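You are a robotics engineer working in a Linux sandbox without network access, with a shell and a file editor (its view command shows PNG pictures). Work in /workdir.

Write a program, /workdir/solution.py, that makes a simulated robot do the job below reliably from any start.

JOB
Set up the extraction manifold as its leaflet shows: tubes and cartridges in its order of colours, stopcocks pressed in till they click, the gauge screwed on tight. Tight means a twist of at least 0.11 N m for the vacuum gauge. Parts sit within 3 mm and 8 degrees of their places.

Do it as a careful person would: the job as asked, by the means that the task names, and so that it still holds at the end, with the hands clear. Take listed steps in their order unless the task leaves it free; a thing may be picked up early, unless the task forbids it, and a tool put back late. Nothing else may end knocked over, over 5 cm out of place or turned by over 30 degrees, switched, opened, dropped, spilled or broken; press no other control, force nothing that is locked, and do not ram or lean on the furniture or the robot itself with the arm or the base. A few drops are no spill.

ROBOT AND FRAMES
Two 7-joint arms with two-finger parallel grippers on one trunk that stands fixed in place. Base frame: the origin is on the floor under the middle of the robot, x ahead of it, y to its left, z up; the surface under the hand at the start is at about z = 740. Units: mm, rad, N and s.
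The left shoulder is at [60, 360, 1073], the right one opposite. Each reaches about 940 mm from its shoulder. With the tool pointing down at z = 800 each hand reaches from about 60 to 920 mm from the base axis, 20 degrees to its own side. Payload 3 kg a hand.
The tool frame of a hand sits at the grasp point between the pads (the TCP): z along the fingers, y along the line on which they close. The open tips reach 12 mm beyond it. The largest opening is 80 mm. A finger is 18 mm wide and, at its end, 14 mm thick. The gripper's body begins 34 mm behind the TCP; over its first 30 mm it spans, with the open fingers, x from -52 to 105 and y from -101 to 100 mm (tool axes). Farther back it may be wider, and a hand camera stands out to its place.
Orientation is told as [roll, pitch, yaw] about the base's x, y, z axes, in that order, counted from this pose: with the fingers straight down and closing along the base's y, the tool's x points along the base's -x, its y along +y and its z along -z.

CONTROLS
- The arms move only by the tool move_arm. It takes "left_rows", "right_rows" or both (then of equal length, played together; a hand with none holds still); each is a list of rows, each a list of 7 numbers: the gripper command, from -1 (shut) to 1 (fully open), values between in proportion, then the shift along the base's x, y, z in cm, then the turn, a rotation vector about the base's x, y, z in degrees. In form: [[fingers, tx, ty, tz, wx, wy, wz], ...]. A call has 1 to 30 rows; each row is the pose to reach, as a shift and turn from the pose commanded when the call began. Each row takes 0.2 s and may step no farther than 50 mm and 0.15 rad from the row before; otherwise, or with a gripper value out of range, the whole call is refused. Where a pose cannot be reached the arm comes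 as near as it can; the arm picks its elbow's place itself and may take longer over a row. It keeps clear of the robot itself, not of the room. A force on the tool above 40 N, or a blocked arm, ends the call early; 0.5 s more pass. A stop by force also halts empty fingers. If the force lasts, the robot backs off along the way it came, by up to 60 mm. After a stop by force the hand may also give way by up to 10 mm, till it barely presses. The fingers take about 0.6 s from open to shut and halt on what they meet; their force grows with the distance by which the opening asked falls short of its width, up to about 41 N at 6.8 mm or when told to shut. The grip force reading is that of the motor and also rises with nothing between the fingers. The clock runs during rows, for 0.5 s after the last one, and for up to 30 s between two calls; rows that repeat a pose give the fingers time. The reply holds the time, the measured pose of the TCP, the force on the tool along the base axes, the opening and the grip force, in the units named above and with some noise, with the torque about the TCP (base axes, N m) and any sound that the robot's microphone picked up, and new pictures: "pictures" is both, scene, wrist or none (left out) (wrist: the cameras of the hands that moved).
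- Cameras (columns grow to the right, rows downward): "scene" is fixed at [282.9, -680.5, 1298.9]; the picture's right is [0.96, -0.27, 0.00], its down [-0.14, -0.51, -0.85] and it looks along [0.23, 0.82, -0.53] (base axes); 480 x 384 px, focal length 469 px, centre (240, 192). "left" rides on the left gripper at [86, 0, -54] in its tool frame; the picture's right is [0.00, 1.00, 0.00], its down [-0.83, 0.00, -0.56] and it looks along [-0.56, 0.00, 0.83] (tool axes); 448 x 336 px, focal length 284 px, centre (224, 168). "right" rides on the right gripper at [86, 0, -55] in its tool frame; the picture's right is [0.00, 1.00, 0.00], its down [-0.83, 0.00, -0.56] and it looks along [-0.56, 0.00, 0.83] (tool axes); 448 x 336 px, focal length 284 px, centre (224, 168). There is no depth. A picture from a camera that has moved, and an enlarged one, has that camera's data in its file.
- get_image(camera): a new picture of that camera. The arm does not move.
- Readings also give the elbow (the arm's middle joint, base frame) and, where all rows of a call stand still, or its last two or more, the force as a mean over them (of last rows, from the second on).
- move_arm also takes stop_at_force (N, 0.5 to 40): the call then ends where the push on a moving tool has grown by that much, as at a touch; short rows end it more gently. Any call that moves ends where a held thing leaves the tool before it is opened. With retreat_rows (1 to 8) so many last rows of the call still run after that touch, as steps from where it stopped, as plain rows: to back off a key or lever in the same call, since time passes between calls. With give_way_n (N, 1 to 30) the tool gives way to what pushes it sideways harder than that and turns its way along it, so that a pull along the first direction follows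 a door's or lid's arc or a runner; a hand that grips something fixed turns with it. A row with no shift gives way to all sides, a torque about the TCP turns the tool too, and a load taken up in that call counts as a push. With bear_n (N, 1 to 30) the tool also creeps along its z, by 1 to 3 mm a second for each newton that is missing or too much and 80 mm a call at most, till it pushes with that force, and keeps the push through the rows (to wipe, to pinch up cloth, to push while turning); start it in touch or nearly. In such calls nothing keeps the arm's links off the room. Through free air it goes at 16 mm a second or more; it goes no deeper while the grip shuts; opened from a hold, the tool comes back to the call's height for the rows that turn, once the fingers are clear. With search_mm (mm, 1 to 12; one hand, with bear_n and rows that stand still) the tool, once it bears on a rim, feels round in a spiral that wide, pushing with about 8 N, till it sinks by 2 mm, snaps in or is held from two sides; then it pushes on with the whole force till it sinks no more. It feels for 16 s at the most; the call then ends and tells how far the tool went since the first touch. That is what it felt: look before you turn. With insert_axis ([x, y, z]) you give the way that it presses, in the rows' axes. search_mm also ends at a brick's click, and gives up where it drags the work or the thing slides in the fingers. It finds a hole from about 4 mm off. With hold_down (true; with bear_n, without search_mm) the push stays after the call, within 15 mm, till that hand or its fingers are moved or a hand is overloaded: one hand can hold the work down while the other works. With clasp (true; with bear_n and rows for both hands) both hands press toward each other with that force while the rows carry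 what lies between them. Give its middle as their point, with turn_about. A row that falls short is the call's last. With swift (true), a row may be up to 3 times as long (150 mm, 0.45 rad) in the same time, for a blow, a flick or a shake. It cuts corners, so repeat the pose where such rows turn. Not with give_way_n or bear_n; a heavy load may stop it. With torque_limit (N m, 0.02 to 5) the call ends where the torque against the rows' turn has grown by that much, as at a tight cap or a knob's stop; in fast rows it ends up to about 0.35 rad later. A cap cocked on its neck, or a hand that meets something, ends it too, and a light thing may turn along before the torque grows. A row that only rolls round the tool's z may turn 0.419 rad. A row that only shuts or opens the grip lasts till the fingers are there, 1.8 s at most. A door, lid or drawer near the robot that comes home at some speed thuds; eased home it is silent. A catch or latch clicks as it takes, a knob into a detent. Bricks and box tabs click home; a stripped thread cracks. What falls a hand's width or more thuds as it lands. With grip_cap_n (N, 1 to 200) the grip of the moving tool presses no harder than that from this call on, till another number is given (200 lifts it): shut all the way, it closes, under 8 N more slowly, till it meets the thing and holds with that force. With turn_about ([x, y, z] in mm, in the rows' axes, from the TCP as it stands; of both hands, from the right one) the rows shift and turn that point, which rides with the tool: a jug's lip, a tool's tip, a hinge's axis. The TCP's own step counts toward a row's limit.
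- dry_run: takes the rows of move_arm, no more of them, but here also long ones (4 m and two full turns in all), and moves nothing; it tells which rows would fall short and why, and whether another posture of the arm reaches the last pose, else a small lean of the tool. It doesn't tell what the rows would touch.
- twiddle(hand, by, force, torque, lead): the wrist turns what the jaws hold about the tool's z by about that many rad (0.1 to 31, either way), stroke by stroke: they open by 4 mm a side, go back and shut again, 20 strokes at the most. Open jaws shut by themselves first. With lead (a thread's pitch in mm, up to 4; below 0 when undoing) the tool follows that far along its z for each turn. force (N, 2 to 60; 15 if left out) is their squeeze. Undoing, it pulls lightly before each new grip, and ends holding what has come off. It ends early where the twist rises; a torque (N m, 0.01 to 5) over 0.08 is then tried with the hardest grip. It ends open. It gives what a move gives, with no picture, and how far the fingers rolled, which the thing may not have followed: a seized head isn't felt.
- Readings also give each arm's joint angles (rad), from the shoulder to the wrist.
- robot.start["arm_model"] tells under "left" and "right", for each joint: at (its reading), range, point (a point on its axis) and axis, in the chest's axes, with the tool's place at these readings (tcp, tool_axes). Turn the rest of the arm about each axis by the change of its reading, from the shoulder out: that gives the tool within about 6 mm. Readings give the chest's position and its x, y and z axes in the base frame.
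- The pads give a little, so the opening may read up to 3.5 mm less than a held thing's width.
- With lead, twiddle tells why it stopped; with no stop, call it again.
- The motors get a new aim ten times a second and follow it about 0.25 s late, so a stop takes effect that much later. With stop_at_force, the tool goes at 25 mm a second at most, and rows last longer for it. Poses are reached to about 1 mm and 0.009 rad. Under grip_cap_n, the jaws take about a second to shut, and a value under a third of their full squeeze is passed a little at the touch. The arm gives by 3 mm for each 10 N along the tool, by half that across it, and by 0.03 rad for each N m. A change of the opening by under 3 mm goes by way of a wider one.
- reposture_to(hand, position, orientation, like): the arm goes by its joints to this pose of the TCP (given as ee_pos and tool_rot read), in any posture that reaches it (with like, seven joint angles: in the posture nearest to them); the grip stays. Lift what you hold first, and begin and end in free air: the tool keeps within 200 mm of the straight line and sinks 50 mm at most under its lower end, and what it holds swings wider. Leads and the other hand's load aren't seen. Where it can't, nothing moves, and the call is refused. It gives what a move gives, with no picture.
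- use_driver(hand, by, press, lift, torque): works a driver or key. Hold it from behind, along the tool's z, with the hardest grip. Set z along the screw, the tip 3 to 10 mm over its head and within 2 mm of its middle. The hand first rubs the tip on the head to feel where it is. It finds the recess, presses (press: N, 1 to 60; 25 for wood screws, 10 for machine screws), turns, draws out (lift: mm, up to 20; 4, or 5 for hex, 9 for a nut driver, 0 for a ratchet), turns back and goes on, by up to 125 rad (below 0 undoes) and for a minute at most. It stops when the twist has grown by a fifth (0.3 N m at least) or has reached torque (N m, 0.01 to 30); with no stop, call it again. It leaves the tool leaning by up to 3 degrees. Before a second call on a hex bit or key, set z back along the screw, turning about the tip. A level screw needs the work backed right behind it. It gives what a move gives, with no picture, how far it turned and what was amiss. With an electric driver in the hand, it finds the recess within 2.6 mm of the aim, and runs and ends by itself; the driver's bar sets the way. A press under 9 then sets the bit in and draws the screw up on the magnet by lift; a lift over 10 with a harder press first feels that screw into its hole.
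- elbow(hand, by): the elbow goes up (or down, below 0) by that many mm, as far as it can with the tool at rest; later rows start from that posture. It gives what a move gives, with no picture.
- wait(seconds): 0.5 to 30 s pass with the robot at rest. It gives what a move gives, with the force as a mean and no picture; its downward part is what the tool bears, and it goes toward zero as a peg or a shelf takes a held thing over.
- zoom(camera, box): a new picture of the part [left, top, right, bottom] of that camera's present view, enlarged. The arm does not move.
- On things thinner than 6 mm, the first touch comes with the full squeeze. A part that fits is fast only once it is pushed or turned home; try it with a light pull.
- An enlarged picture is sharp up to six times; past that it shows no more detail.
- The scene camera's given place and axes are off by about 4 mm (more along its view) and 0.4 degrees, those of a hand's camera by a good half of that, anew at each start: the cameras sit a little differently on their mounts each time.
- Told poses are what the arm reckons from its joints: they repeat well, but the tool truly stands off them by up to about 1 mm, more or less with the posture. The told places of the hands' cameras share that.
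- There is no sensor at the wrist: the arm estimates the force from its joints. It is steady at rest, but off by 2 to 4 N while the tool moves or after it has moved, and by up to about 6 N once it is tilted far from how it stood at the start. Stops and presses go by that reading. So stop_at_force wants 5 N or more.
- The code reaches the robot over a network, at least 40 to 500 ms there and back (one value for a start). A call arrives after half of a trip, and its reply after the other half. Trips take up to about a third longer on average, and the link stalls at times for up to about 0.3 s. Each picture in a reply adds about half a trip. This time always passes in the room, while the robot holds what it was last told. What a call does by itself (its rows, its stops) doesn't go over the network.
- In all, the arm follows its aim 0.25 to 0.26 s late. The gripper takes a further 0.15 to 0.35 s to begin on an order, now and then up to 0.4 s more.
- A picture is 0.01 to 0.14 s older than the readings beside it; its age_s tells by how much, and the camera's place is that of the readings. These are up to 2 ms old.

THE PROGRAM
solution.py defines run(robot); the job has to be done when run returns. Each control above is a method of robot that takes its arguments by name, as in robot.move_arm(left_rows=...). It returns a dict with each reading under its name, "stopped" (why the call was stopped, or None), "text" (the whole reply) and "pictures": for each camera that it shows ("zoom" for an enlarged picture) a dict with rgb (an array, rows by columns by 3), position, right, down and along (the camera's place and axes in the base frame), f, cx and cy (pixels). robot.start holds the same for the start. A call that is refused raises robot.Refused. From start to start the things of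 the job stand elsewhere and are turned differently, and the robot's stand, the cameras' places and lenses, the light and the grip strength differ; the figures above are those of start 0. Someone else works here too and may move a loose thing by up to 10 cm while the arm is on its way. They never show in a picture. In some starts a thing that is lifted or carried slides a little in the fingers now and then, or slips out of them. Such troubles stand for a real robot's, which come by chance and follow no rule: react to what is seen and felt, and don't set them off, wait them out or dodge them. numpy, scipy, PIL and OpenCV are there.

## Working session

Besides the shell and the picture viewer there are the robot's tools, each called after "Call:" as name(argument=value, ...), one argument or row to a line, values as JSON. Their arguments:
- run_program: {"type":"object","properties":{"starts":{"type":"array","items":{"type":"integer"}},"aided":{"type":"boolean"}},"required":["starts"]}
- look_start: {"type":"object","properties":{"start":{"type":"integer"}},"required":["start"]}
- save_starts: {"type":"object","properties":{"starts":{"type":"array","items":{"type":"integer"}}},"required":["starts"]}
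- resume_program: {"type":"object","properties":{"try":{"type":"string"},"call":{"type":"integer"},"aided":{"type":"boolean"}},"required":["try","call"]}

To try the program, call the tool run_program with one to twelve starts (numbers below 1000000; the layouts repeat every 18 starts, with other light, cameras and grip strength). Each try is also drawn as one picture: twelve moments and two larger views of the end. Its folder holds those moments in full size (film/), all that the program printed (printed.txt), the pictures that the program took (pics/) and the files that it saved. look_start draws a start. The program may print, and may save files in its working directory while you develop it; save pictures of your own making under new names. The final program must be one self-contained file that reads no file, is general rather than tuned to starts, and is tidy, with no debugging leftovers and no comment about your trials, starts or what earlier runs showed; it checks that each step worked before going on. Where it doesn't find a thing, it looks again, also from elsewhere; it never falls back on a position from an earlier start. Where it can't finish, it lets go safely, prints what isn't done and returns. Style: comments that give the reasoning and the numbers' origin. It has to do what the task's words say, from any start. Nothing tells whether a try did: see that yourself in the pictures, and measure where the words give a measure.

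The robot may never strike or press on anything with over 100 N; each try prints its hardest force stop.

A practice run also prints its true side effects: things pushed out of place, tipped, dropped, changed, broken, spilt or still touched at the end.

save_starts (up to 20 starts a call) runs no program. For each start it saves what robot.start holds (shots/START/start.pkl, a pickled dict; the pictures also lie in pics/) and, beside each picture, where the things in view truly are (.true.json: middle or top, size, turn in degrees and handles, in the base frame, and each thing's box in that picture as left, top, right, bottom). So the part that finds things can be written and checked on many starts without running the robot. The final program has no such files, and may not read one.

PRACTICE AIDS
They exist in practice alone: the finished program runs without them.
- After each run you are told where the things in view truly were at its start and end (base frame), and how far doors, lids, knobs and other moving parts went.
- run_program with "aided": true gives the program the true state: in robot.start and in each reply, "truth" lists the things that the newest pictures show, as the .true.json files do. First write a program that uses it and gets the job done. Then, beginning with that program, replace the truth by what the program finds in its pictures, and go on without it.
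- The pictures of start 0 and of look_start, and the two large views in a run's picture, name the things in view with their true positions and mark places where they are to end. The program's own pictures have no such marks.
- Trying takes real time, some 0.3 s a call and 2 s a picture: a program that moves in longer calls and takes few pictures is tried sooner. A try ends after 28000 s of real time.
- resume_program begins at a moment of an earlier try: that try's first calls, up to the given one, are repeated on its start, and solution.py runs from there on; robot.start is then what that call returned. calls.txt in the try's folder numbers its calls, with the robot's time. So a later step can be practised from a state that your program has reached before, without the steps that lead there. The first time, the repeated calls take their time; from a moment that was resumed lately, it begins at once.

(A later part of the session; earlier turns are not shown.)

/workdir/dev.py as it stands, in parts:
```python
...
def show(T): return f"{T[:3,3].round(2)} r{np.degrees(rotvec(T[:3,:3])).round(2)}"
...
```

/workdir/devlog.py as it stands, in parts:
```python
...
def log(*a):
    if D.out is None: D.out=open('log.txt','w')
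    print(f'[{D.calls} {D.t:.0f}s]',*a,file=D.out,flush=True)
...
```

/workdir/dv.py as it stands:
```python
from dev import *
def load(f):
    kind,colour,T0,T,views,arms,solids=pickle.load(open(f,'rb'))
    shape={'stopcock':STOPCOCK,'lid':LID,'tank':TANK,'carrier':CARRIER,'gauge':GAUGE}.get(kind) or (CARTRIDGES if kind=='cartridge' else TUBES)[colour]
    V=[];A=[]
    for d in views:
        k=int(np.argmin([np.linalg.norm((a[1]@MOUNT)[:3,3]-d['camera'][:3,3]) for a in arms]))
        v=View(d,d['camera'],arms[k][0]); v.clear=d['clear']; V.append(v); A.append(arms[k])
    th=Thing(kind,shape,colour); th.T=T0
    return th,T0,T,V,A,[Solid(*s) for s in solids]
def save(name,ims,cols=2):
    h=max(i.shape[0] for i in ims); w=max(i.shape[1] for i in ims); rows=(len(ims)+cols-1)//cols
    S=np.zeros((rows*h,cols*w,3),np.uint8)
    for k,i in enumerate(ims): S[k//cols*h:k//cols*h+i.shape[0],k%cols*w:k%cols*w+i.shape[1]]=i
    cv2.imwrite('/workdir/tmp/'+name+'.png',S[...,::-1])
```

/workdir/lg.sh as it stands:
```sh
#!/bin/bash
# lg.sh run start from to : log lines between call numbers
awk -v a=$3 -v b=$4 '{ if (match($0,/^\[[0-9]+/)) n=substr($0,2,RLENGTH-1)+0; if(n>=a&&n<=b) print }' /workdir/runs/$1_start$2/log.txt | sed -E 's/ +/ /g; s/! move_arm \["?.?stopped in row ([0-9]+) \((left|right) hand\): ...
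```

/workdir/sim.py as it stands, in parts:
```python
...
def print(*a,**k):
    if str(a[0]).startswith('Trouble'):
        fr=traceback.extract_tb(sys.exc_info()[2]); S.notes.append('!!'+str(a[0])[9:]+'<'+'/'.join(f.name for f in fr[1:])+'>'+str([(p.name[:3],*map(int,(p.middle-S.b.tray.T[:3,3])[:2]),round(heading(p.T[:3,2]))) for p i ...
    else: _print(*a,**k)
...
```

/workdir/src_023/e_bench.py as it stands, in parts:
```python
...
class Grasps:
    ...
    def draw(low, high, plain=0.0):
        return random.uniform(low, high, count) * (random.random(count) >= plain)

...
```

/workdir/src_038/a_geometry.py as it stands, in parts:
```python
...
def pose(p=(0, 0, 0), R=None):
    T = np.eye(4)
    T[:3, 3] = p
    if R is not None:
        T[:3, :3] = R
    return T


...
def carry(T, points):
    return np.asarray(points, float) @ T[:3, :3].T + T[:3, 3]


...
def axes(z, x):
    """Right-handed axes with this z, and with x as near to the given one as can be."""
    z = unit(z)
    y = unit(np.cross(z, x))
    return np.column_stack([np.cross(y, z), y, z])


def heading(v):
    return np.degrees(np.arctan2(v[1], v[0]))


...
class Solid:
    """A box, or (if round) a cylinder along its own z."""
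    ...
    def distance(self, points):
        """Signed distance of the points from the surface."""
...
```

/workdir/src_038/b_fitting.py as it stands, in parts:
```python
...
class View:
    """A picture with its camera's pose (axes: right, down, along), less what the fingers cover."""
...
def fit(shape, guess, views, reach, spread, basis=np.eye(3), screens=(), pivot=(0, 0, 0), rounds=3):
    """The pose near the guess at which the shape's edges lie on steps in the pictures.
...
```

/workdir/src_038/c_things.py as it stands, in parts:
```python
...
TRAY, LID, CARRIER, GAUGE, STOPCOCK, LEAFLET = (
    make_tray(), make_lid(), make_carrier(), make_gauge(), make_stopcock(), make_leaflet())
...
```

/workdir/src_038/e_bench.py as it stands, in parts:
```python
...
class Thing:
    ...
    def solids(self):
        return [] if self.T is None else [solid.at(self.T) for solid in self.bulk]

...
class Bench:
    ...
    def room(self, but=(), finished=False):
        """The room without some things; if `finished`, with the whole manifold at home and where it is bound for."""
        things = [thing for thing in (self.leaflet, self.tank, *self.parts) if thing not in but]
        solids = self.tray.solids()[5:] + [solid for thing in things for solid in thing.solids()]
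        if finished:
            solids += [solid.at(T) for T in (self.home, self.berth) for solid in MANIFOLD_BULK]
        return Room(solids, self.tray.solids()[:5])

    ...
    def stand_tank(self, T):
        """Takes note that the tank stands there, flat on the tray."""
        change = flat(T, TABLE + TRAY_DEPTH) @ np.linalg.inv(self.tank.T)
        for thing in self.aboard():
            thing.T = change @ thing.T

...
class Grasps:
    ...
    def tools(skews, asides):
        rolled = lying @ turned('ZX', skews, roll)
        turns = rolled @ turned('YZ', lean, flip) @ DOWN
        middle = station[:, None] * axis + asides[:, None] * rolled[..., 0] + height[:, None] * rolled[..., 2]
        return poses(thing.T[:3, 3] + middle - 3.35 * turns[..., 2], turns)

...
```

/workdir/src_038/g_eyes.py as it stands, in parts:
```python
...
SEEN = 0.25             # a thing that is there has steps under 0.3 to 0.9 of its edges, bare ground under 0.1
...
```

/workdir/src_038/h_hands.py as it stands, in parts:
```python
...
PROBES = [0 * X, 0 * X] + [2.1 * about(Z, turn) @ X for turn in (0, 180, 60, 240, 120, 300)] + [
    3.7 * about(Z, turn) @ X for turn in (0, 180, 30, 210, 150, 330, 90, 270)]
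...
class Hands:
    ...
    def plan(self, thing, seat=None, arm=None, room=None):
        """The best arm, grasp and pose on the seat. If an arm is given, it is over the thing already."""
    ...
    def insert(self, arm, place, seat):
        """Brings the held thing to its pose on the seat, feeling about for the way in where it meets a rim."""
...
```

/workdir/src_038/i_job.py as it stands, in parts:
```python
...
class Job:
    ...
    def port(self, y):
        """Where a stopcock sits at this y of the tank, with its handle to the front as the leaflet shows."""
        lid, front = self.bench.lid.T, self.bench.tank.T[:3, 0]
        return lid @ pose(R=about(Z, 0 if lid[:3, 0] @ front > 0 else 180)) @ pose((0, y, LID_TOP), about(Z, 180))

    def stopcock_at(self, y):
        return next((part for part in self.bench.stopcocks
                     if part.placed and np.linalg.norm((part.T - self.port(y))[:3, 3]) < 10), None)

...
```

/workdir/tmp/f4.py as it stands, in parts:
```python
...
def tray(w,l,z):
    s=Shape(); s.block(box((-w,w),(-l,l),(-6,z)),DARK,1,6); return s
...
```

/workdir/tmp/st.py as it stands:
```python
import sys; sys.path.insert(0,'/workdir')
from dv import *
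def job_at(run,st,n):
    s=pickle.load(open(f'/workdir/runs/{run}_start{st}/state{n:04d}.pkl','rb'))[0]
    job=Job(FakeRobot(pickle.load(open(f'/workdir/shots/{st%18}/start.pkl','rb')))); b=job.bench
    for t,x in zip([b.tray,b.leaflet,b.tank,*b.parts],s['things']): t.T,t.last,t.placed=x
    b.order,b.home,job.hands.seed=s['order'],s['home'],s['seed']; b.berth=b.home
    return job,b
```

```bash
cd /workdir && cat > tmp/t65.py <<'EOF'
import sys; sys.path.insert(0,'/workdir/tmp')
from st import *
job,b=job_at('038',111,130); p=b.cartridges[0]
th,T0,T,V,A,S=load('runs/038_start111/v0152_locate.pkl'); p.T=T; b.stand_tank(b.home@pose(220*Y))
arm=job.mover.arms[0]; arm.tool=A[0][1]
pl=job.hands.plan(p,None,arm); g=pl.grasp; T2=g.tools[0]@g.grips[0]
print(pl.cost,g.widths,heading(T[:3,2]),heading(T2[:3,2]))
for X_ in (T,T2): print([round(s.distance(carry(X_,p.skin)).min(),1) for s in b.tray.solids()[5:]])
im=draw(V[0],[(p.shape,T),(p.shape,T2),(TRAY,b.tray.T)],2); save('a1',[im],1)
EOF
python tmp/t65.py; grep -h "holds" runs/038_start*/log.txt | sed -E 's/.*F\[([^]]*)\].*/\1/' | awk -F, '{print int($3)}' | sort -n | uniq -c | tr '\n' ';'; echo; grep -h "heard" runs/038_start*/log.txt | sed -E 's/.*heard/heard/' | sort | uniq -c; grep -c thud runs/038_start*/log.txt
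```

```text
5.148677818010336 [50.04] -111.3130270051586 -155.76326594479977
[np.float64(15.7), np.float64(10.5), np.float64(106.5)]
[np.float64(-2.4), np.float64(-2.3), np.float64(93.7)]
      1 -17;      2 -5;      2 -4;     24 -3;     41 -2;     83 -1;    103 0;     22 1;      8 2;      1 3;
      1 heard: pop', 'stopped in row 10 (left hand): the force on the tool changed by as much as was asked; the commanded pose now l']
      1 heard: pop', 'stopped in row 11 (left hand): the force on the tool changed by as much as was asked; the commanded pose now l']
      1 heard: pop', 'stopped in row 9 (right hand): the force on the tool changed by as much as was asked; the commanded pose now l']
      5 heard: pop']
      1 heard: snap', 'stopped in row 9 (right hand): the force on the tool changed by as much as was asked; the commanded pose now l']
     54 heard: snap']
      3 heard: thud']
runs/038_start108/log.txt:1
runs/038_start109/log.txt:0
runs/038_start110/log.txt:0
runs/038_start111/log.txt:1
runs/038_start113/log.txt:0
runs/038_start116/log.txt:0
runs/038_start117/log.txt:0
runs/038_start119/log.txt:1
runs/038_start120/log.txt:0
runs/038_start122/log.txt:0
runs/038_start124/log.txt:0
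runs/038_start125/log.txt:0
```

View /workdir/tmp/a1.png

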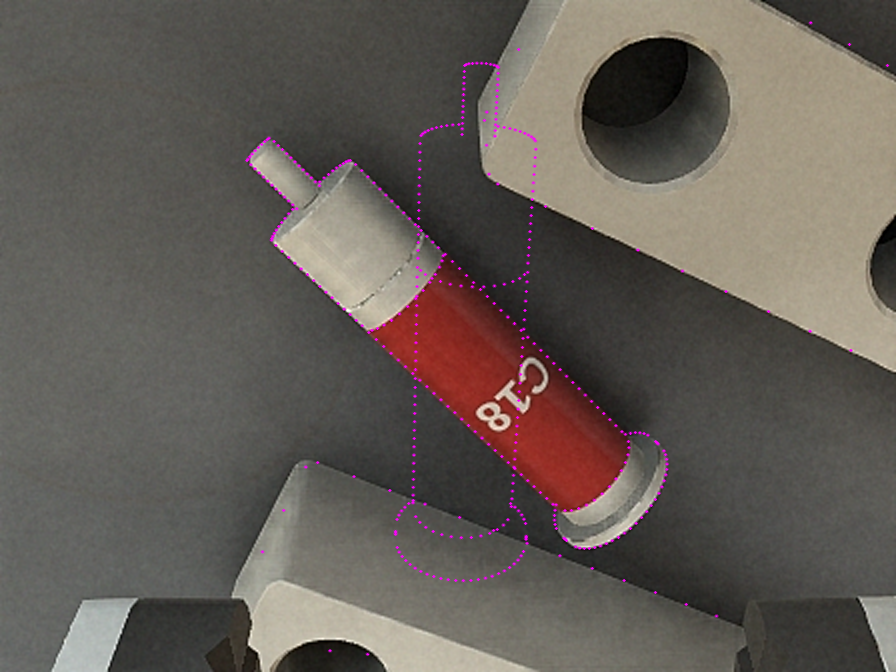

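```bash
cd /workdir && grep -n "STEP\|TROUBLE\|DRAG\|SHIFT\|thud\|EXAM" runs/038_start108/log.txt | cut -c1-150 | sed -n 7,70p
```

```text
73:[135 293s] STEP press_stopcock 29.0 state134 cpu 60 pics 43
74:[135 293s] SHIFT blue cartridge
81:[150 355s] SHIFT red cartridge
88:[167 428s] SHIFT yellow cartridge
102:[202 571s] TROUBLE <run_path>.Trouble: the fingers met something on their way down to the stopcock
122:[247 683s] STEP press_stopcock -29.0 state246 cpu 200 pics 60
148:[300 796s] STEP press_stopcock 69.0 state299 cpu 216 pics 70
149:[300 796s] SHIFT stopcock
154:[316 865s] TROUBLE <run_path>.Trouble: the fingers missed the stopcock
155:[317 868s] SHIFT stopcock
182:[379 1032s] STEP press_stopcock -69.0 state378 cpu 283 pics 84
183:[379 1032s] SHIFT stopcock
215:[447 1191s] STEP plug_cartridge yellow 29.0 state446 cpu 315 pics 96
231:[474 1252s] STEP plug_cartridge green -29.0 state473 cpu 326 pics 102
266:[532 1364s] TROUBLE <run_path>.Trouble: the green cartridge is not where it should be
267:[545 1402s]   EXAMINE green cartridge [0.26, 0.57, 0.07, 0.38, 0.27, 0.28, 0.45, 0.31, 0.16, 0.18, 0.08] True p [468.  61. 763.] at [469.  60. 754
268:[545 1402s] DRAG to [  2. 220.]
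272:[562 1478s] SHIFT green cartridge
280:[578 1521s] DRAG to [0. 0.]
311:[638 1642s]      ! move_arm ['heard: thud']
315:[645 1655s] TROUBLE <run_path>.Trouble: the green cartridge is not where it should be
316:[655 1680s]   EXAMINE green cartridge [0.52, 0.34, 0.14, 0.43, 0.32, 0.26, 0.18, 0.29, 0.17, 0.25, 0.15] True p [460.  35. 756.] at [461.  36. 753
317:[655 1680s] SHIFT green cartridge
362:[727 1836s] STEP plug_cartridge red 69.0 state726 cpu 445 pics 158
372:[748 1894s] STEP plug_cartridge blue -69.0 state747 cpu 459 pics 162
382:[769 1947s] STEP click_again state768 cpu 467 pics 166
383:[769 1947s] STEP set_gauge state768 cpu 467 pics 166
393:[785 1981s] STEP tighten_gauge state784 cpu 473 pics 170
```

```bash
cd /workdir && ./lg.sh 038 108 447 533 175; echo; ./lg.sh 038 108 596 646 175;  echo; ./lg.sh 038 108 680 727 175
```

```text
[447 1191s] measure stopcock [0.59] moved [-0.2 1.6 -0.1] [-0. -0. 1.] at [546. 39. 900.] tilt 0
[447 1191s] STEP plug_cartridge yellow 29.0 state446 cpu 315 pics 96
[447 1191s] PICK yellow cartridge
[450 1208s] locate yellow cartridge [0.59, 0.28] True p [627. 371. 755.] at [628. 360. 755.] tilt 89
[450 1208s] grasp yellow cartridge left cost 2.0 toolz [0.06 -0.6 -0.8] w 25 axis [-0.78 0. -0.62] at [32.3 0. 37.8]
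[455 1220s] holds left p[625. 379.7 809.3] z[0.07 -0.6 -0.8] F[1.3, 2.6, -1.0] gap 14.0 gf 27.6
[456 1220s] grip yellow cartridge [0.77, 0.77] slid [-0.1 0.1 -0.4] [-0. 1. 0.] at [627. 360. 800.] tilt 89 
[460 1232s] grip yellow cartridge [0.63, 0.63, 0.4] slid [-0.5 -0. 0.4] [0. -1. -0.] at [550. 136. 966.] tilt 1 socket [0.9 -0.7 -0.1] at [547. 136. 900.] tilt 0
[462 1237s] touch 9
[462 1237s] lower yellow cartridge off [-0.1 -0.3 10.8] left p[560.4 139.6 972.6] z[-0.71 -0.32 -0.62] F[1.7, 1.9, -0.7] gap 14.0 gf 27.2
[464 1238s] grip yellow cartridge [0.67, 0.66, 0.33] slid [0. 0. 0.] [0. 0. -0.] at [552. 136. 958.] tilt 1 socket [0.2 0.2 -0.1] at [547. 136. 900.] tilt 0
[466 1242s] ! move_arm ['heard: pop', 'stopped in row 11 (left hand): the force on the tool changed by as much as was asked; the commanded pose now l']
[466 1242s] lower yellow cartridge off [-0.7 -0.2 9.9] left p[560.1 140.2 971.6] z[-0.71 -0.33 -0.62] F[0.8, 1.2, -2.2] gap 14.0 gf 27.3
[468 1243s] grip yellow cartridge [0.66, 0.65, 0.34] slid [-0. 0. 0.] [0. 0. -0.] at [552. 136. 959.] tilt 0 socket [0.3 0.1 0.3] at [547. 136. 900.] tilt 0
[470 1247s] ! move_arm ['heard: snap']
[470 1247s] lower yellow cartridge off [-0.3 0.2 2.3] left p[558.8 139.8 964.4] z[-0.71 -0.33 -0.62] F[2.2, 1.3, 3.6] gap 14.0 gf 26.5
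[474 1252s] measure yellow cartridge [0.62] moved [0.2 -1. -0.3] [-0. 0. 0.] at [551. 136. 945.] tilt 0
[474 1252s] STEP plug_cartridge green -29.0 state473 cpu 326 pics 102
[474 1252s] PICK green cartridge
[479 1279s] locate green cartridge [0.71, 0.36] True p [468. -164. 755.] at [472. -153. 755.] tilt 88
[479 1279s] grasp green cartridge right cost 5.9 toolz [0.19 0.54 -0.82] w 22 axis [-0.8 -0. -0.6] at [37.2 0. 40.]
[484 1290s] holds right p[464.7 -177.1 810.5] z[0.18 0.54 -0.82] F[-0.4, -2.2, 0.5] gap 14.0 gf 27.3
[485 1290s] grip green cartridge [0.79, 0.79] slid [1.6 0.1 -1.7] [-0. 1. 0.] at [471. -152. 802.] tilt 88 
[489 1303s] grip green cartridge [0.75, 0.75, 0.37] slid [-0.3 -0.3 0.3] [0. 0. 0.] at [551. 80. 966.] tilt 0 socket [0. -0.5 -2.] at [546. 79. 898.] tilt 0
[491 1307s] touch 9
[491 1307s] lower green cartridge off [0.5 -1. 11.8] right p[555.7 70.8 977.5] z[-0.46 0.67 -0.58] F[-2.9, -1.6, 0.8] gap 14.0 gf 27.5
[493 1308s] grip green cartridge [0.79, 0.79, 0.35] slid [-0. -0. 0.] [0. 0. -0.] at [550. 79. 957.] tilt 0 socket [-0.2 0.6 0.5] at [545. 79. 898.] tilt 0
[495 1312s] touch 9
[495 1312s] lower green cartridge off [1.1 -1.2 11.6] right p[556. 71.1 977.7] z[-0.46 0.67 -0.58] F[-2.3, -2.3, 0.7] gap 14.0 gf 27.4
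[497 1313s] grip green cartridge [0.78, 0.78, 0.37] slid [0. -0. -0.] [0. 0. -0.] at [551. 79. 957.] tilt 0 socket [-0.7 0.2 -0.4] at [545. 80. 898.] tilt 0
[499 1317s] touch 8
[499 1317s] lower green cartridge off [-0. 0.3 13.9] right p[553.1 74.3 979.6] z[-0.47 0.67 -0.58] F[-0.9, -2.6, 2.4] gap 14.0 gf 27.2
[501 1318s] grip green cartridge [0.77, 0.77, 0.37] slid [0.2 -0. -0.2] [-0. 1. 0.] at [549. 81. 957.] tilt 1 socket [-0.2 0.6 -0.4] at [545. 80. 897.] tilt 0
[503 1322s] touch 9
[503 1322s] lower green cartridge off [1. -0.8 12.6] right p[556.3 70.5 977.8] z[-0.47 0.68 -0.56] F[-2.0, -1.1, 2.6] gap 14.0 gf 27.5
[505 1323s] grip green cartridge [0.75, 0.75, 0.37] slid [-0.3 -0. 0.2] [-0. -1. 0.] at [551. 79. 956.] tilt 1 socket [-0.3 0.8 0.1] at [544. 81. 898.] tilt 0
[507 1327s] touch 8
[507 1327s] lower green cartridge off [-0.5 0. 14.1] right p[551.3 73.5 979.5] z[-0.46 0.67 -0.58] F[-0.9, -2.4, 1.0] gap 14.0 gf 27.0
[509 1328s] grip green cartridge [0.75, 0.75, 0.39] slid [0.2 -0. -0.2] [0. 1. -0.] at [547. 80. 957.] tilt 1 socket [-0.4 0.2 -0.5] at [544. 81. 897.] tilt 0
[511 1331s] touch 8
[511 1331s] lower green cartridge off [0.6 0.1 14.6] right p[556.1 74.3 979.5] z[-0.47 0.68 -0.56] F[-1.0, -0.5, 2.7] gap 14.0 gf 27.0
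[513 1332s] grip green cartridge [0.73, 0.73, 0.39] slid [-0.4 -0. 0.3] [0. -1. -0.] at [551. 82. 958.] tilt 1 socket [0.5 0.5 -0.1] at [544. 82. 897.] tilt 0
[515 1336s] touch 8
[515 1336s] lower green cartridge off [-0.4 1. 14.7] right p[552.8 73.2 979.5] z[-0.46 0.67 -0.58] F[-1.6, -0.5, 2.8] gap 14.0 gf 26.6
[517 1337s] grip green cartridge [0.78, 0.78, 0.37] slid [0.3 0.1 -0.3] [-0. 1. 0.] at [548. 79. 957.] tilt 1 socket [-0.8 -0. -0.4] at [544. 82. 897.] tilt 0
[519 1341s] touch 9
[519 1341s] lower green cartridge off [-0.2 0.6 15.2] right p[553.9 76.7 979.6] z[-0.47 0.68 -0.57] F[-2.4, -1.6, 1.0] gap 14.0 gf 27.4
[521 1342s] grip green cartridge [0.76, 0.76, 0.41] slid [0.1 -0. -0.1] [0. 1. -0.] at [550. 83. 957.] tilt 1 socket [-0. 0.1 0.5] at [544. 82. 897.] tilt 0
[523 1347s] lower green cartridge off [-0. 0.1 4.8] right p[551.2 77.6 969.6] z[-0.47 0.68 -0.56] F[-3.9, -3.2, 13.1] gap 14.0 gf 27.4
[527 1352s] measure green cartridge [0.15] moved [0. 0. 0.] [0. 0. 0.] at [551. 79. 945.] tilt 0
[530 1361s] measure green cartridge [0.15] moved [0. 0. 0.] [0. 0. 0.] at [551. 79. 945.] tilt 0
[532 1364s] measure green cartridge [0.19] moved [0. 0. 0.] [0. 0. 0.] at [551. 79. 945.] tilt 0
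[532 1364s] TROUBLE the green cartridge is not where it should be

[596 1574s] locate green cartridge [0.71, 0.38] True p [447. 528. 749.] at [457. 522. 748.] tilt 88
[596 1574s] grasp green cartridge left cost 2.8 toolz [0.53 -0.33 -0.78] w 26 axis [-0.76 0. -0.65] at [33. 0. 41.3]
[601 1584s] holds left p[437.3 534.3 803.2] z[0.53 -0.33 -0.78] F[2.3, 2.4, -1.7] gap 14.0 gf 26.6
[602 1584s] grip green cartridge [0.78, 0.78] slid [-0.1 -0.3 -0.3] [0. 1. -0.] at [457. 522. 793.] tilt 88 
[606 1599s] grip green cartridge [0.66, 0.66, 0.02] slid [-0. 0.2 0.] [0. 0. -0.] at [547. 82. 964.] tilt 1 socket [0. 0. 0.] at [542. 83. 897.] tilt 0
[608 1602s] touch 6
[608 1602s] lower green cartridge off [0.2 0.2 15.] left p[556.7 85.3 977.5] z[-0.74 -0.21 -0.63] F[1.2, 3.7, 0.3] gap 14.0 gf 26.4
[610 1604s] grip green cartridge [0.65, 0.65, 0.02] slid [-0. 0.1 0.] [-0. -0. -0.] at [547. 83. 958.] tilt 0 socket [0. 0. 0.] at [542. 83. 897.] tilt 0
[612 1607s] touch 8
[612 1607s] lower green cartridge off [0.6 0.2 15.] left p[556.9 85.3 977.6] z[-0.74 -0.2 -0.64] F[-0.2, 1.9, -1.0] gap 14.0 gf 26.9
[614 1608s] grip green cartridge [0.68, 0.68, 0.02] slid [0. 0. -0.] [0. 0. -0.] at [547. 83. 958.] tilt 0 socket [0. 0. 0.] at [542. 83. 897.] tilt 0
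[616 1612s] touch 9
[616 1612s] lower green cartridge off [0.2 -0.5 15.2] left p[554.5 84.5 977.7] z[-0.74 -0.21 -0.64] F[0.8, 3.0, -1.8] gap 14.0 gf 27.8
[618 1613s] grip green cartridge [0.68, 0.69, 0.02] slid [0. -0.1 -0.1] [-0. 0. 0.] at [545. 82. 957.] tilt 1 socket [0. 0. 0.] at [542. 83. 897.] tilt 0
[620 1617s] touch 9
[620 1617s] lower green cartridge off [0.3 0.3 15.1] left p[558.6 85.9 977.6] z[-0.74 -0.2 -0.64] F[0.2, 2.6, -2.2] gap 14.0 gf 27.0
[622 1618s] grip green cartridge [0.67, 0.67, 0.02] slid [-0. -0. 0.] [-0. -0. 0.] at [549. 83. 957.] tilt 0 socket [0. 0. 0.] at [542. 83. 897.] tilt 0
[624 1622s] touch 9
[624 1622s] lower green cartridge off [0.2 0.1 15.2] left p[556. 83.2 977.7] z[-0.74 -0.2 -0.64] F[2.0, 1.6, -0.6] gap 14.0 gf 27.0
[626 1623s] grip green cartridge [0.68, 0.68, 0.02] slid [-0. 0. 0.] [0. 0. -0.] at [546. 81. 957.] tilt 0 socket [0. 0. 0.] at [542. 83. 897.] tilt 0
[628 1627s] touch 9
[628 1627s] lower green cartridge off [0.3 -0.5 15.] left p[557.2 86.7 977.5] z[-0.75 -0.2 -0.63] F[3.2, 1.5, -1.2] gap 14.0 gf 27.0
[630 1628s] grip green cartridge [0.66, 0.66, 0.02] slid [-0. 0.1 0.] [0. -0. -0.] at [548. 84. 958.] tilt 0 socket [0. 0. 0.] at [542. 83. 897.] tilt 0
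[632 1632s] touch 8
[632 1632s] lower green cartridge off [0.3 0.2 15.] left p[558.1 84. 977.5] z[-0.74 -0.21 -0.64] F[1.2, 1.9, -0.7] gap 14.0 gf 27.3
[634 1633s] grip green cartridge [0.66, 0.66, 0.02] slid [0. 0.1 -0.] [0. -0. -0.] at [549. 82. 958.] tilt 0 socket [0. 0. 0.] at [542. 83. 897.] tilt 0
[636 1638s] lower green cartridge off [-0.2 0.2 5.1] left p[555. 86.8 967.6] z[-0.74 -0.21 -0.63] F[-1.9, 5.8, 11.4] gap 14.0 gf 27.2
[638 1642s] ! move_arm ['heard: thud']
[640 1643s] measure green cartridge [0.18] moved [0. 0. 0.] [0. 0. 0.] at [547. 83. 942.] tilt 0
[643 1652s] measure green cartridge [0.21] moved [0. 0. 0.] [0. 0. 0.] at [547. 83. 942.] tilt 0
[645 1655s] measure green cartridge [0.17] moved [0. 0. 0.] [0. 0. 0.] at [547. 83. 942.] tilt 0
[645 1655s] TROUBLE the green cartridge is not where it should be

[680 1773s] holds right p[463. -310.7 803.6] z[0.09 -0.6 -0.79] F[1.6, 1.5, 2.4] gap 14.0 gf 27.1
[681 1773s] grip green cartridge [0.59, 0.59] slid [0.1 -0.4 0.] [1. 0. -1.] at [467. -336. 793.] tilt 88 
[684 1782s] ELBOW right planned/before/after z [1292. 1235. 1287.] [0.2 0.6 0.4 1.6 0.6 1.3 -2.1] tool off 0.2
[685 1782s] grip green cartridge [0.77, 0.77, 0.35] slid [-0.1 -0.1 0.3] [-0. -0. 0.] at [547. 83. 963.] tilt 1 socket [-0.7 -1.8 -1.6] at [542. 81. 896.] tilt 0
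[687 1786s] touch 6
[687 1786s] lower green cartridge off [0.5 -0.2 16.2] right p[553.8 73.4 979.4] z[-0.56 0.54 -0.64] F[-1.6, -1.4, 0.5] gap 14.0 gf 27.5
[689 1786s] grip green cartridge [0.77, 0.77, 0.36] slid [0. 0.3 -0.2] [-1. 0. 1.] at [546. 80. 958.] tilt 1 socket [0.2 -0.1 0.4] at [542. 81. 896.] tilt 0
[691 1790s] touch 8
[691 1790s] lower green cartridge off [0.5 -0.5 16.] right p[554. 73.2 979.5] z[-0.55 0.54 -0.63] F[-2.0, -1.2, 2.4] gap 14.0 gf 27.0
[693 1791s] grip green cartridge [0.78, 0.78, 0.36] slid [-0.1 -0. 0.1] [-0. -0. 0.] at [547. 81. 958.] tilt 0 socket [0.3 -0.1 -0.1] at [542. 80. 896.] tilt 0
[695 1795s] touch 9
[695 1795s] lower green cartridge off [0.2 0. 16.1] right p[552.5 75. 979.5] z[-0.54 0.54 -0.64] F[-0.6, -1.8, 1.4] gap 14.0 gf 27.1
[697 1796s] grip green cartridge [0.78, 0.78, 0.36] slid [0.1 -0. -0.1] [0. 0. -0.] at [546. 82. 958.] tilt 0 socket [0. -0.2 0.3] at [542. 80. 896.] tilt 0
[699 1800s] touch 10
[699 1800s] lower green cartridge off [0.5 -0.6 14.] right p[555.7 71.2 977.7] z[-0.55 0.54 -0.64] F[-1.6, -2.2, 2.1] gap 14.0 gf 27.4
[701 1801s] grip green cartridge [0.81, 0.81, 0.36] slid [0.2 -0.1 -0.2] [0. 1. -0.] at [548. 79. 956.] tilt 1 socket [-0.4 -0. 0.7] at [542. 80. 897.] tilt 0
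[703 1806s] touch 8
[703 1806s] lower green cartridge off [0.3 -0.3 14.9] right p[551.6 72.1 979.] z[-0.56 0.56 -0.62] F[-0.5, -1.2, 1.4] gap 14.0 gf 26.8
[705 1806s] grip green cartridge [0.76, 0.76, 0.36] slid [-0.1 0.1 0.1] [-0. -1. -0.] at [544. 80. 958.] tilt 1 socket [0.2 0.1 -0.4] at [542. 80. 896.] tilt 0
[707 1810s] touch 9
[707 1810s] lower green cartridge off [0.2 0. 15.5] right p[555.9 73.8 979.3] z[-0.56 0.55 -0.63] F[-1.9, 0.3, 1.1] gap 14.0 gf 27.3
[709 1811s] grip green cartridge [0.78, 0.78, 0.36] slid [-0.1 0. 0.1] [-0. -0. 0.] at [549. 81. 958.] tilt 1 socket [-0.3 -0.2 0.2] at [541. 80. 897.] tilt 0
[711 1815s] touch 8
[711 1815s] lower green cartridge off [-0.3 -0. 15.2] right p[552.6 70.9 979.3] z[-0.55 0.55 -0.63] F[0.2, -2.4, 2.3] gap 14.0 gf 26.8
[713 1816s] grip green cartridge [0.77, 0.77, 0.39] slid [-0.1 -0. 0.1] [-0. -0. 0.] at [546. 78. 958.] tilt 0 socket [0.3 0.3 -0.2] at [542. 81. 896.] tilt 0
[715 1820s] touch 8
[715 1820s] lower green cartridge off [0.4 -0.2 15.3] right p[554.4 75.3 979.3] z[-0.55 0.54 -0.64] F[-0.7, -1.9, 2.7] gap 14.0 gf 27.6
[717 1821s] grip green cartridge [0.78, 0.78, 0.37] slid [0.1 0. -0.1] [0. 0. -0.] at [547. 82. 958.] tilt 0 socket [-0.3 -0.2 -0.1] at [541. 80. 896.] tilt 0
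[719 1825s] touch 8
[719 1825s] lower green cartridge off [0.6 -0. 15.5] right p[551. 75.9 979.4] z[-0.55 0.54 -0.64] F[-1.5, -2.0, 2.9] gap 14.0 gf 27.0
[721 1826s] grip green cartridge [0.76, 0.76, 0.37] slid [0.1 -0. -0.1] [-0. 0. 0.] at [544. 83. 958.] tilt 0 socket [0.3 -0. -0.3] at [542. 80. 896.] tilt 0
[723 1831s] touch 14
[723 1831s] lower green cartridge off [0.1 0.2 5.9] right p[556.2 70.8 969.4] z[-0.55 0.55 -0.63] F[0.3, -1.8, 2.9] gap 14.0 gf 26.7
[727 1836s] measure green cartridge [0.66] moved [2.1 -4.6 1.9] [0. 0. 0.] at [549. 78. 944.] tilt 0
[727 1836s] STEP plug_cartridge red 69.0 state726 cpu 445 pics 158
[727 1836s] PICK red cartridge
```

```bash
cd /workdir && cat > tmp/t66.py <<'EOF'
import sys; sys.path.insert(0,'/workdir/tmp')
from st import *
job,b=job_at('038',108,473)
ims=[]
for n,y in ((460,29),(489,-29),(493,-29),(606,-29)):
    th,T0,T,V,A,S=load(f'runs/038_start108/v{n:04d}_grip.pkl')
    sc=job.stopcock_at(y); print(show(sc.T),show(job.port(y)))
    ims.append(draw(V[0],[(STOPCOCK,sc.T)],1))
save('a1',[cv2.resize(i,None,fx=1.4,fy=1.4) for i in ims],2)
EOF
python tmp/t66.py; grep -h "socket" runs/038_start*/log.txt | sed -E 's/.*cartridge \[([^]]*)\].*socket (\[[^]]*\]).*/\1 \2/' | awk '{print $3}' | awk '{printf "%.1f\n",$1}' | sort | uniq -c | tr '\n' ';'; for s in 108 109 110 113 116 117 119 120 122 124 125; do echo -n "$s: "; awk '/STEP plug/{printf " %s", n; n=0} /lower .* cartridge/{n++} END{print " " n}' runs/038_start$s/log.txt; done
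```

```text
[552.25 136.45 891.96] r[ -0.01   0.01 179.5 ] [550.81 135.13 891.85] r[  -0.     -0.   -179.94]
[550.54  79.39 891.71] r[   0.01   -0.01 -178.32] [550.87  77.13 891.85] r[  -0.     -0.   -179.94]
[550.54  79.39 891.71] r[   0.01   -0.01 -178.32] [550.87  77.13 891.85] r[  -0.     -0.   -179.94]
[550.54  79.39 891.71] r[   0.01   -0.01 -178.32] [550.87  77.13 891.85] r[  -0.     -0.   -179.94]
      8 0.0;      4 0.1;      5 0.2;     26 0.3;     36 0.4;     18 0.5;108:  3 3 29 1 1
109:   2 1 1 2
110:  2 1 2 1 1
113:   1 1 2 1
116:  3 1 1 1 1
117:   1 3 1 2
119:   2 1 14 1
120:  1 1 7 1 1
122:   1 2 1 2
124:   5 1 2 3
125:  1 1 1 1 2
```

View /workdir/tmp/a1.png

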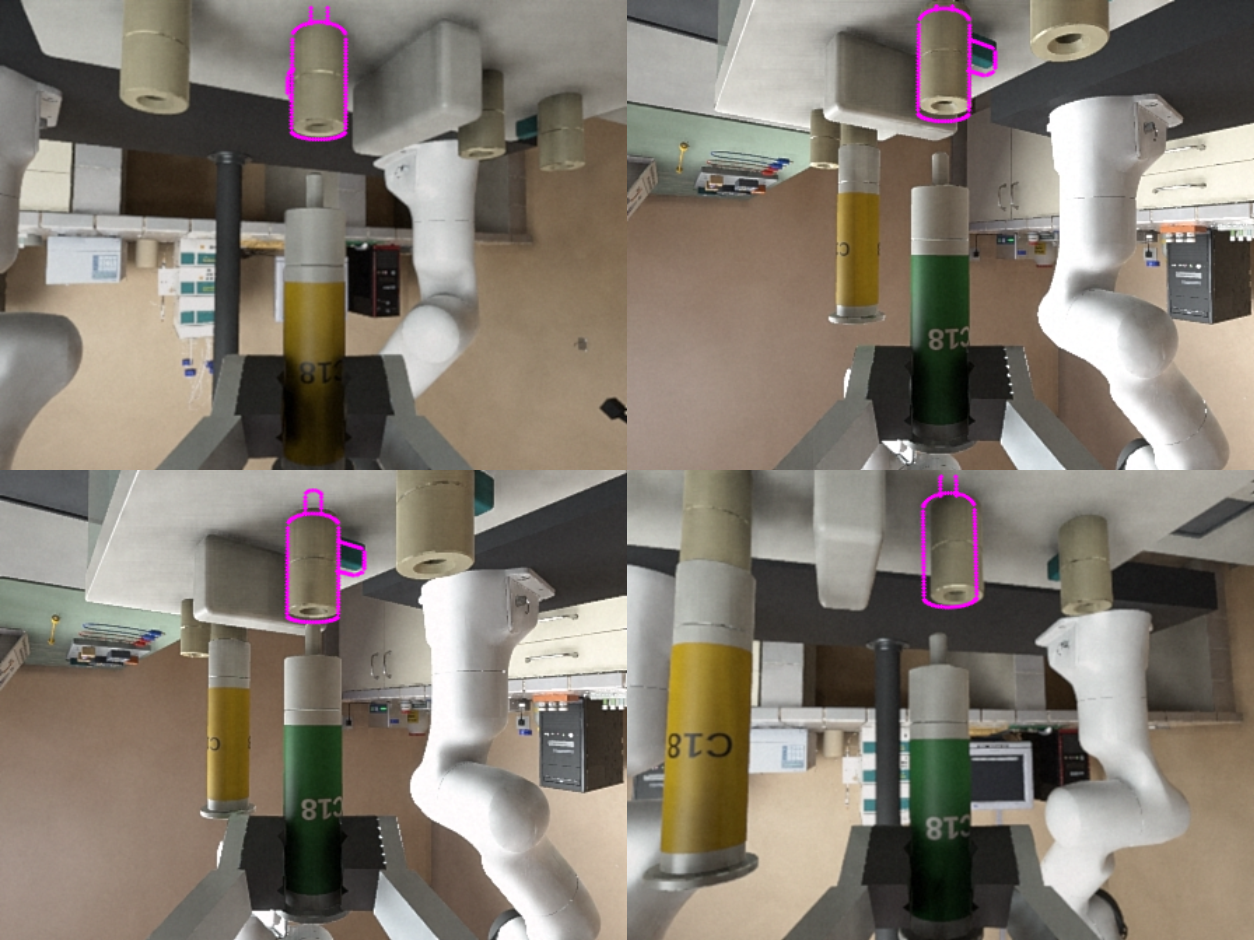

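```bash
cd /workdir && cat > tmp/t67.py <<'EOF'
import sys; sys.path.insert(0,'/workdir/tmp')
from st import *
import re
rows=[]
for d in sorted(glob.glob('runs/038_start*'))+sorted(glob.glob('runs/034_start*')):
    run,st=d[5:8],int(d.split('start')[1]); L=open(d+'/log.txt').read().split('STEP ')
    for blk in L:
        m=re.match(r'plug_cartridge (\w+) (\S+) state(\d+)',blk)
        if not m or 'DRAG' in blk or 'TROUBLE' in blk: continue
        job,b=job_at(run,st,int(m[3])); y=float(m[2]); sc=job.stopcock_at(y)
        G=[int(l[1:].split()[0]) for l in blk.split('\n') if 'socket' in l]; offs=re.findall(r'lower \w+ cartridge off \[(.*?)\]',blk)
        off=np.array(offs[-1].split(),float)
        th,T0,T,V,A,S=load(f'{d}/v{G[-1]:04d}_grip.pkl')
        s=min((s for s in S if s.round and abs(s.half[0]-7)<.01),key=lambda s:np.linalg.norm(s.T[:3,3]-sc.middle))
        F=axes(Z,V[0].camera[:3,2]); inn=s.T[:3,3]+F@PROBES[len(G)-1]+off
        th,T0,T,V,A,S=load(f'{d}/v{G[0]:04d}_grip.pkl')
        scr=b.room([sc,b.lid,next(c for c in b.cartridges if c.colour==m[1])]).solids
        rows.append((st,y,len(G),inn,F,job.port(y),sc.T,V[0],scr))
pickle.dump([r[:7]+(dict(rgb=r[7].rgb,f=r[7].f,centre=r[7].centre,camera=r[7].camera,clear=r[7].clear,tones=r[7].tones),[(s.T,s.half,s.round) for s in r[8]]) for r in rows],open('tmp/sock.pkl','wb'))
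print(len(rows))
EOF
python tmp/t67.py; cat > tmp/t68.py <<'EOF'
import sys; sys.path.insert(0,'/workdir/tmp')
from st import *
R=pickle.load(open('tmp/sock.pkl','rb')); E={}
for st,y,n,inn,F,port,T,vd,scr in R:
    v=View.__new__(View); v.__dict__.update(vd); v.eye=v.camera[:3,3]; scr=[Solid(*s) for s in scr]
    def add(k,P): E.setdefault(k,[]).append(((P[:3,3]-inn)@F)[:2])
    mean=pose((port+T)[:3,3]/2,T[:3,:3])
    add('port',port); add('meas',T); add('mean',mean)
    for nm,P in (('port',port),('meas',T),('mean',mean)):
        for sp in ((.8,2,1),(.2,2,1)):
            Q,q=fit(STOPCOCK,P,[v],3,(*sp,.1,.1,3),F,scr,rounds=4); add(f'{nm}+fit{sp}',Q if q>SEEN else P)
for k,e in E.items():
    e=np.array(e); r=np.linalg.norm(e,axis=1); print(f'{k:26}',e.mean(0),e.std(0),np.percentile(r,[50,75,90,100]),(r<1.5).mean().round(2))
EOF
python tmp/t68.py
```

```text
76
port                       [-0.25 -0.1 ] [1.13 0.85] [1.07 1.63 2.48 3.36] 0.72
meas                       [ 0.01 -0.24] [0.83 1.19] [1.21 1.66 2.13 3.75] 0.68
mean                       [-0.12 -0.17] [0.8  0.87] [0.79 1.32 1.81 3.14] 0.82
port+fit(0.8, 2, 1)        [-0.13 -0.06] [1.04 0.45] [0.63 1.14 2.01 2.91] 0.83
port+fit(0.2, 2, 1)        [-0.24 -0.05] [1.11 0.45] [0.7  1.36 2.18 3.12] 0.8
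meas+fit(0.8, 2, 1)        [0.04 0.04] [0.69 0.45] [0.42 0.62 1.05 3.65] 0.91
meas+fit(0.2, 2, 1)        [0.01 0.05] [0.81 0.45] [0.54 0.79 1.34 3.09] 0.92
mean+fit(0.8, 2, 1)        [-0.02 -0.03] [0.76 0.4 ] [0.47 0.76 1.26 3.28] 0.92
mean+fit(0.2, 2, 1)        [-0.12 -0.04] [0.78 0.43] [0.54 0.85 1.41 2.99] 0.92
```

```bash
cd /workdir && grep -n "STEP plug\|TROUBLE\|thud" runs/038_start119/log.txt | cut -c1-140; a=$(grep "STEP plug_cartridge red" runs/038_start119/log.txt | sed -E 's/\[([0-9]+).*/\1/'); ./lg.sh 038 119 $a $((a+135)) 170 | grep -v touch | sed -E 's/ (left|right) p\[.*F/ F/; s/red cartridge//'
```

```text
173:[341 745s] STEP plug_cartridge yellow 29.0 state340 cpu 157 pics 79
190:[375 839s] STEP plug_cartridge green -29.0 state374 cpu 188 pics 85
200:[393 884s] STEP plug_cartridge red 69.0 state392 cpu 202 pics 89
207:[401 921s] TROUBLE <run_path>.Trouble: the red cartridge slipped out of the fingers
241:[458 1035s]      ! move_arm ['heard: thud']
245:[465 1045s] TROUBLE <run_path>.Trouble: the red cartridge is not where it should be
281:[556 1280s] STEP plug_cartridge blue -69.0 state555 cpu 303 pics 125
[393 884s] measure green cartridge [0.75] moved [-2.3 0. -1.2] [1. 1. 0.] at [549. 81. 943.] tilt 1
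[393 884s] STEP plug_cartridge red 69.0 state392 cpu 202 pics 89
[393 884s] SHIFT 
[393 884s] PICK 
[395 899s] locate  [0.51, 0.51, 0.48, 0.36, 0.43, 0.31, 0.26, 0.25, 0.22, 0.31] True p [647. -49. 756.] at [636. -44. 755.] tilt 87
[395 899s] grasp  right cost 3.9 toolz [-0.25 0.03 -0.97] w 21 axis [0.96 -0. -0.29] at [-27.5 -0. 17.6]
[400 910s] holds F[2.1, -0.3, -0.4] gap 13.9 gf 33.3
[401 921s] ! move_arm ['stopped in row 9 (right hand): the held thing left the tool']
[401 921s] TROUBLE the  slipped out of the fingers
[412 947s] EXAMINE  [0.33, 0.61, 0.2, 0.51, 0.25, 0.13, 0.18, 0.19, 0.33, 0.32, 0.05] True p [681. -187. 751.] at [660. -176. 757.] tilt 83 
[412 947s] PICK 
[414 968s] locate  [0.7, 0.71, 0.48, 0.71, 0.45, 0.35, 0.21, 0.38, 0.35, 0.37] True p [670. -181. 758.] at [660. -176. 757.] tilt 83
[414 968s] grasp  right cost 5.7 toolz [-0.51 0.27 -0.82] w 26 axis [-0.74 -0. -0.67] at [27.6 0. 38.1]
[419 981s] holds F[2.0, -1.6, -0.4] gap 13.9 gf 34.3
[420 981s] grip  [0.79, 0.8] slid [1.1 0.1 -0.6] [-0. 1. 0.] at [659. -176. 803.] tilt 84 
[423 988s] grip  [0.56, 0.44, 0.4] slid [0. 0.2 -0.4] [0. -2. -0.] at [552. 178. 966.] tilt 2 socket [0. 0. -1.4] at [547. 178. 898.] tilt 0
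[425 992s] lower  off [-1.3 0.2 13.2] F[-0.8, -1.8, 1.8] gap 13.9 gf 34.3
[427 993s] grip  [0.7, 0.46, 0.42] slid [0.4 0.1 -0.4] [0. 0. -0.] at [550. 178. 957.] tilt 0 socket [0.8 0.1 -0.6] at [548. 178. 897.] tilt 0
[429 997s] lower  off [0.7 0.1 15.4] F[-0.7, -1.0, 2.0] gap 13.9 gf 34.1
[431 998s] grip  [0.66, 0.62, 0.51] slid [0.2 0.1 -0.3] [0. -1. -0.] at [552. 178. 958.] tilt 0 socket [0.5 0.2 -0.6] at [548. 178. 897.] tilt 0
[433 1002s] lower  off [0.4 -0. 16.] F[-0.9, -1.2, 2.5] gap 13.9 gf 33.4
[435 1003s] grip  [0.67, 0.68, 0.45] slid [0.2 0. -0.2] [0. -0. -0.] at [555. 178. 958.] tilt 1 socket [0.2 -0.4 -0.3] at [548. 178. 897.] tilt 0
[437 1007s] lower  off [0.7 0.5 16.2] F[-0.4, -2.3, 2.8] gap 13.9 gf 34.0
[439 1008s] grip  [0.69, 0.64, 0.53] slid [0.2 -0. -0.2] [0. -0. -0.] at [551. 178. 958.] tilt 0 socket [0.4 -0.1 0.1] at [549. 178. 897.] tilt 0
[441 1012s] lower  off [0. 0.7 16.5] F[-0.8, -2.3, 4.1] gap 13.9 gf 34.0
[443 1013s] grip  [0.7, 0.7, 0.51] slid [0.1 0. -0.2] [0. -0. -0.] at [555. 180. 959.] tilt 1 socket [0.1 -0.2 -0.1] at [549. 178. 897.] tilt 0
[445 1017s] lower  off [-0.1 -0.3 16.6] F[0.7, -2.4, 2.2] gap 13.9 gf 33.9
[447 1018s] grip  [0.72, 0.72, 0.51] slid [0.2 -0. -0.2] [0. -0. -0.] at [552. 176. 959.] tilt 0 socket [0.2 0.6 0.1] at [549. 178. 897.] tilt 0
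[449 1022s] lower  off [0.4 0.8 16.6] F[0.8, -1.3, 3.1] gap 13.9 gf 34.3
[451 1023s] grip  [0.72, 0.71, 0.49] slid [-0. -0. -0.] [0. 0. -0.] at [553. 180. 958.] tilt 0 socket [-0.1 -0.4 -0.4] at [549. 178. 896.] tilt 0
[453 1027s] lower  off [-0.2 -0.1 16.7] F[1.1, -1.9, 2.2] gap 13.9 gf 33.8
[455 1028s] grip  [0.73, 0.73, 0.47] slid [0. 0. -0.1] [-0. -1. 0.] at [555. 176. 958.] tilt 1 socket [0.1 0.6 0.1] at [549. 178. 896.] tilt 0
[457 1033s] lower  off [0.3 0.2 6.8] F[0.6, -1.2, 2.5] gap 13.9 gf 34.3
[458 1035s] ! move_arm ['heard: thud']
[461 1038s] measure  [0.12] moved [0. 0. 0.] [0. 0. 0.] at [552. 178. 944.] tilt 0
[463 1042s] measure  [0.11] moved [0. 0. 0.] [0. 0. 0.] at [552. 178. 944.] tilt 0
[465 1045s] measure  [0.2] moved [0. 0. 0.] [0. 0. 0.] at [552. 178. 944.] tilt 0
[465 1045s] TROUBLE the  is not where it should be
[470 1058s] ELBOW right planned/before/after z [1362. 1323. 1359.] [-0.3 -0.7 -0.3 2.6 -0.2 1.3 -0.4] tool off 0.8
[476 1073s] EXAMINE  [0.65, 0.67, 0.17, 0.67, 0.18, 0.22, 0.22, 0.24, 0.3, 0.31, 0.36] True p [660. 176. 759.] at [673. 169. 755.] tilt 73 
[476 1073s] DRAG to [1. 220.]
[484 1119s] dragged F[1.2, -4.3, 3.5] gap 11.9 gf 33.9
[489 1128s] measure tank [0.52] moved [0.3 -0. 0.] [0. -0. -0.] at [554. 299. 812.] tilt 0
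[491 1133s] SHIFT 
[491 1133s] PICK 
[493 1143s] ELBOW right planned/before/after z [1363. 1287. 1359.] [-0.3 -0.7 -0.3 2.6 -0.2 1.3 -0.4] tool off 1.0
[495 1148s] locate  [0.64, 0.59, 0.4, 0.33, 0.07, 0.24, 0.17, 0.2, 0.17, 0.28] True p [664. 175. 758.] at [673. 169. 755.] tilt 74
[495 1148s] grasp  left cost 4.9 toolz [-0.21 0.19 -0.96] w 31 axis [1. -0. 0.] at [-49.6 0. 8.2]
[500 1159s] holds F[-1.8, 1.0, -2.0] gap 14.3 gf 34.3
[502 1169s] lower  off [0.3 0.1 -0.5] F[-0.6, -1.2, -0.3] gap 14.3 gf 33.9
[507 1176s] locate  [0.8, 0.38, 0.39, 0.4, 0.4, 0.41] True p [390. 27. 764.] at [394. 30. 755.] tilt 87
[507 1176s] DRAG to [0. 0.]
[517 1207s] dragged F[-0.3, -4.0, 0.0] gap 11.9 gf 33.2
[522 1216s] measure tank [0.53] moved [-0.6 2.3 0.] [0. 0. -0.] at [551. 81. 812.] tilt 0
[524 1221s] PICK 
[528 1236s] locate  [0.78, 0.42, 0.44, 0.24, 0.29, 0.25] True p [386. 22. 755.] at [393. 28. 755.] tilt 89
[528 1236s] grasp  left cost 3.3 toolz [0.35 0.35 -0.87] w 26 axis [-0.85 0. -0.52] at [35.9 0. 33.]
```

```bash
cd /workdir && cat > tmp/t69.py <<'EOF'
import sys; sys.path.insert(0,'/workdir/tmp')
from st import *
job,b=job_at('038',119,392); sc=job.stopcock_at(69); print(show(sc.T),show(job.port(69)))
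ims=[]
for n in (420,423,427,455):
    th,T0,T,V,A,S=load(f'runs/038_start119/v{n:04d}_grip.pkl'); print(V[0].camera[:3,2],V[0].eye,carry(T,-9.8*Z),T[:3,2], A[0][2][:3,2],A[0][2][:3,3])
    ims.append(draw(V[0],[(th.shape,T)]+[(STOPCOCK,sc.T)]*(n>420),2)[:,224:-224])
save('a1',ims,4)
EOF
python tmp/t69.py
```

```text
[551.71 178.05 891.5 ] r[   0.02   -0.   -179.68] [551.29 177.17 891.62] r[   0.      0.   -179.89]
[-0.01 -0.   -1.  ] [ 636.76 -167.87  905.3 ] [ 626.4  -157.92  799.26] [ 0.87 -0.47  0.11] [-0.76 -0.01 -0.66] [28.98  0.5  36.18]
[ 0.99 -0.06 -0.11] [447.97 179.15 952.17] [553.64 177.67 928.12] [-0.04  0.    1.  ] [-0.73 -0.01 -0.68] [28.05  0.64 36.87]
[ 0.99 -0.06 -0.15] [446.33 179.7  947.5 ] [550.07 178.04 918.93] [0.01 0.   1.  ] [-0.73 -0.   -0.68] [28.55  0.52 36.32]
[ 0.98 -0.06 -0.17] [451.68 178.06 950.52] [555.21 176.13 920.39] [-0.01  0.    1.  ] [-0.71  0.   -0.71] [28.39  0.39 36.1 ]
```

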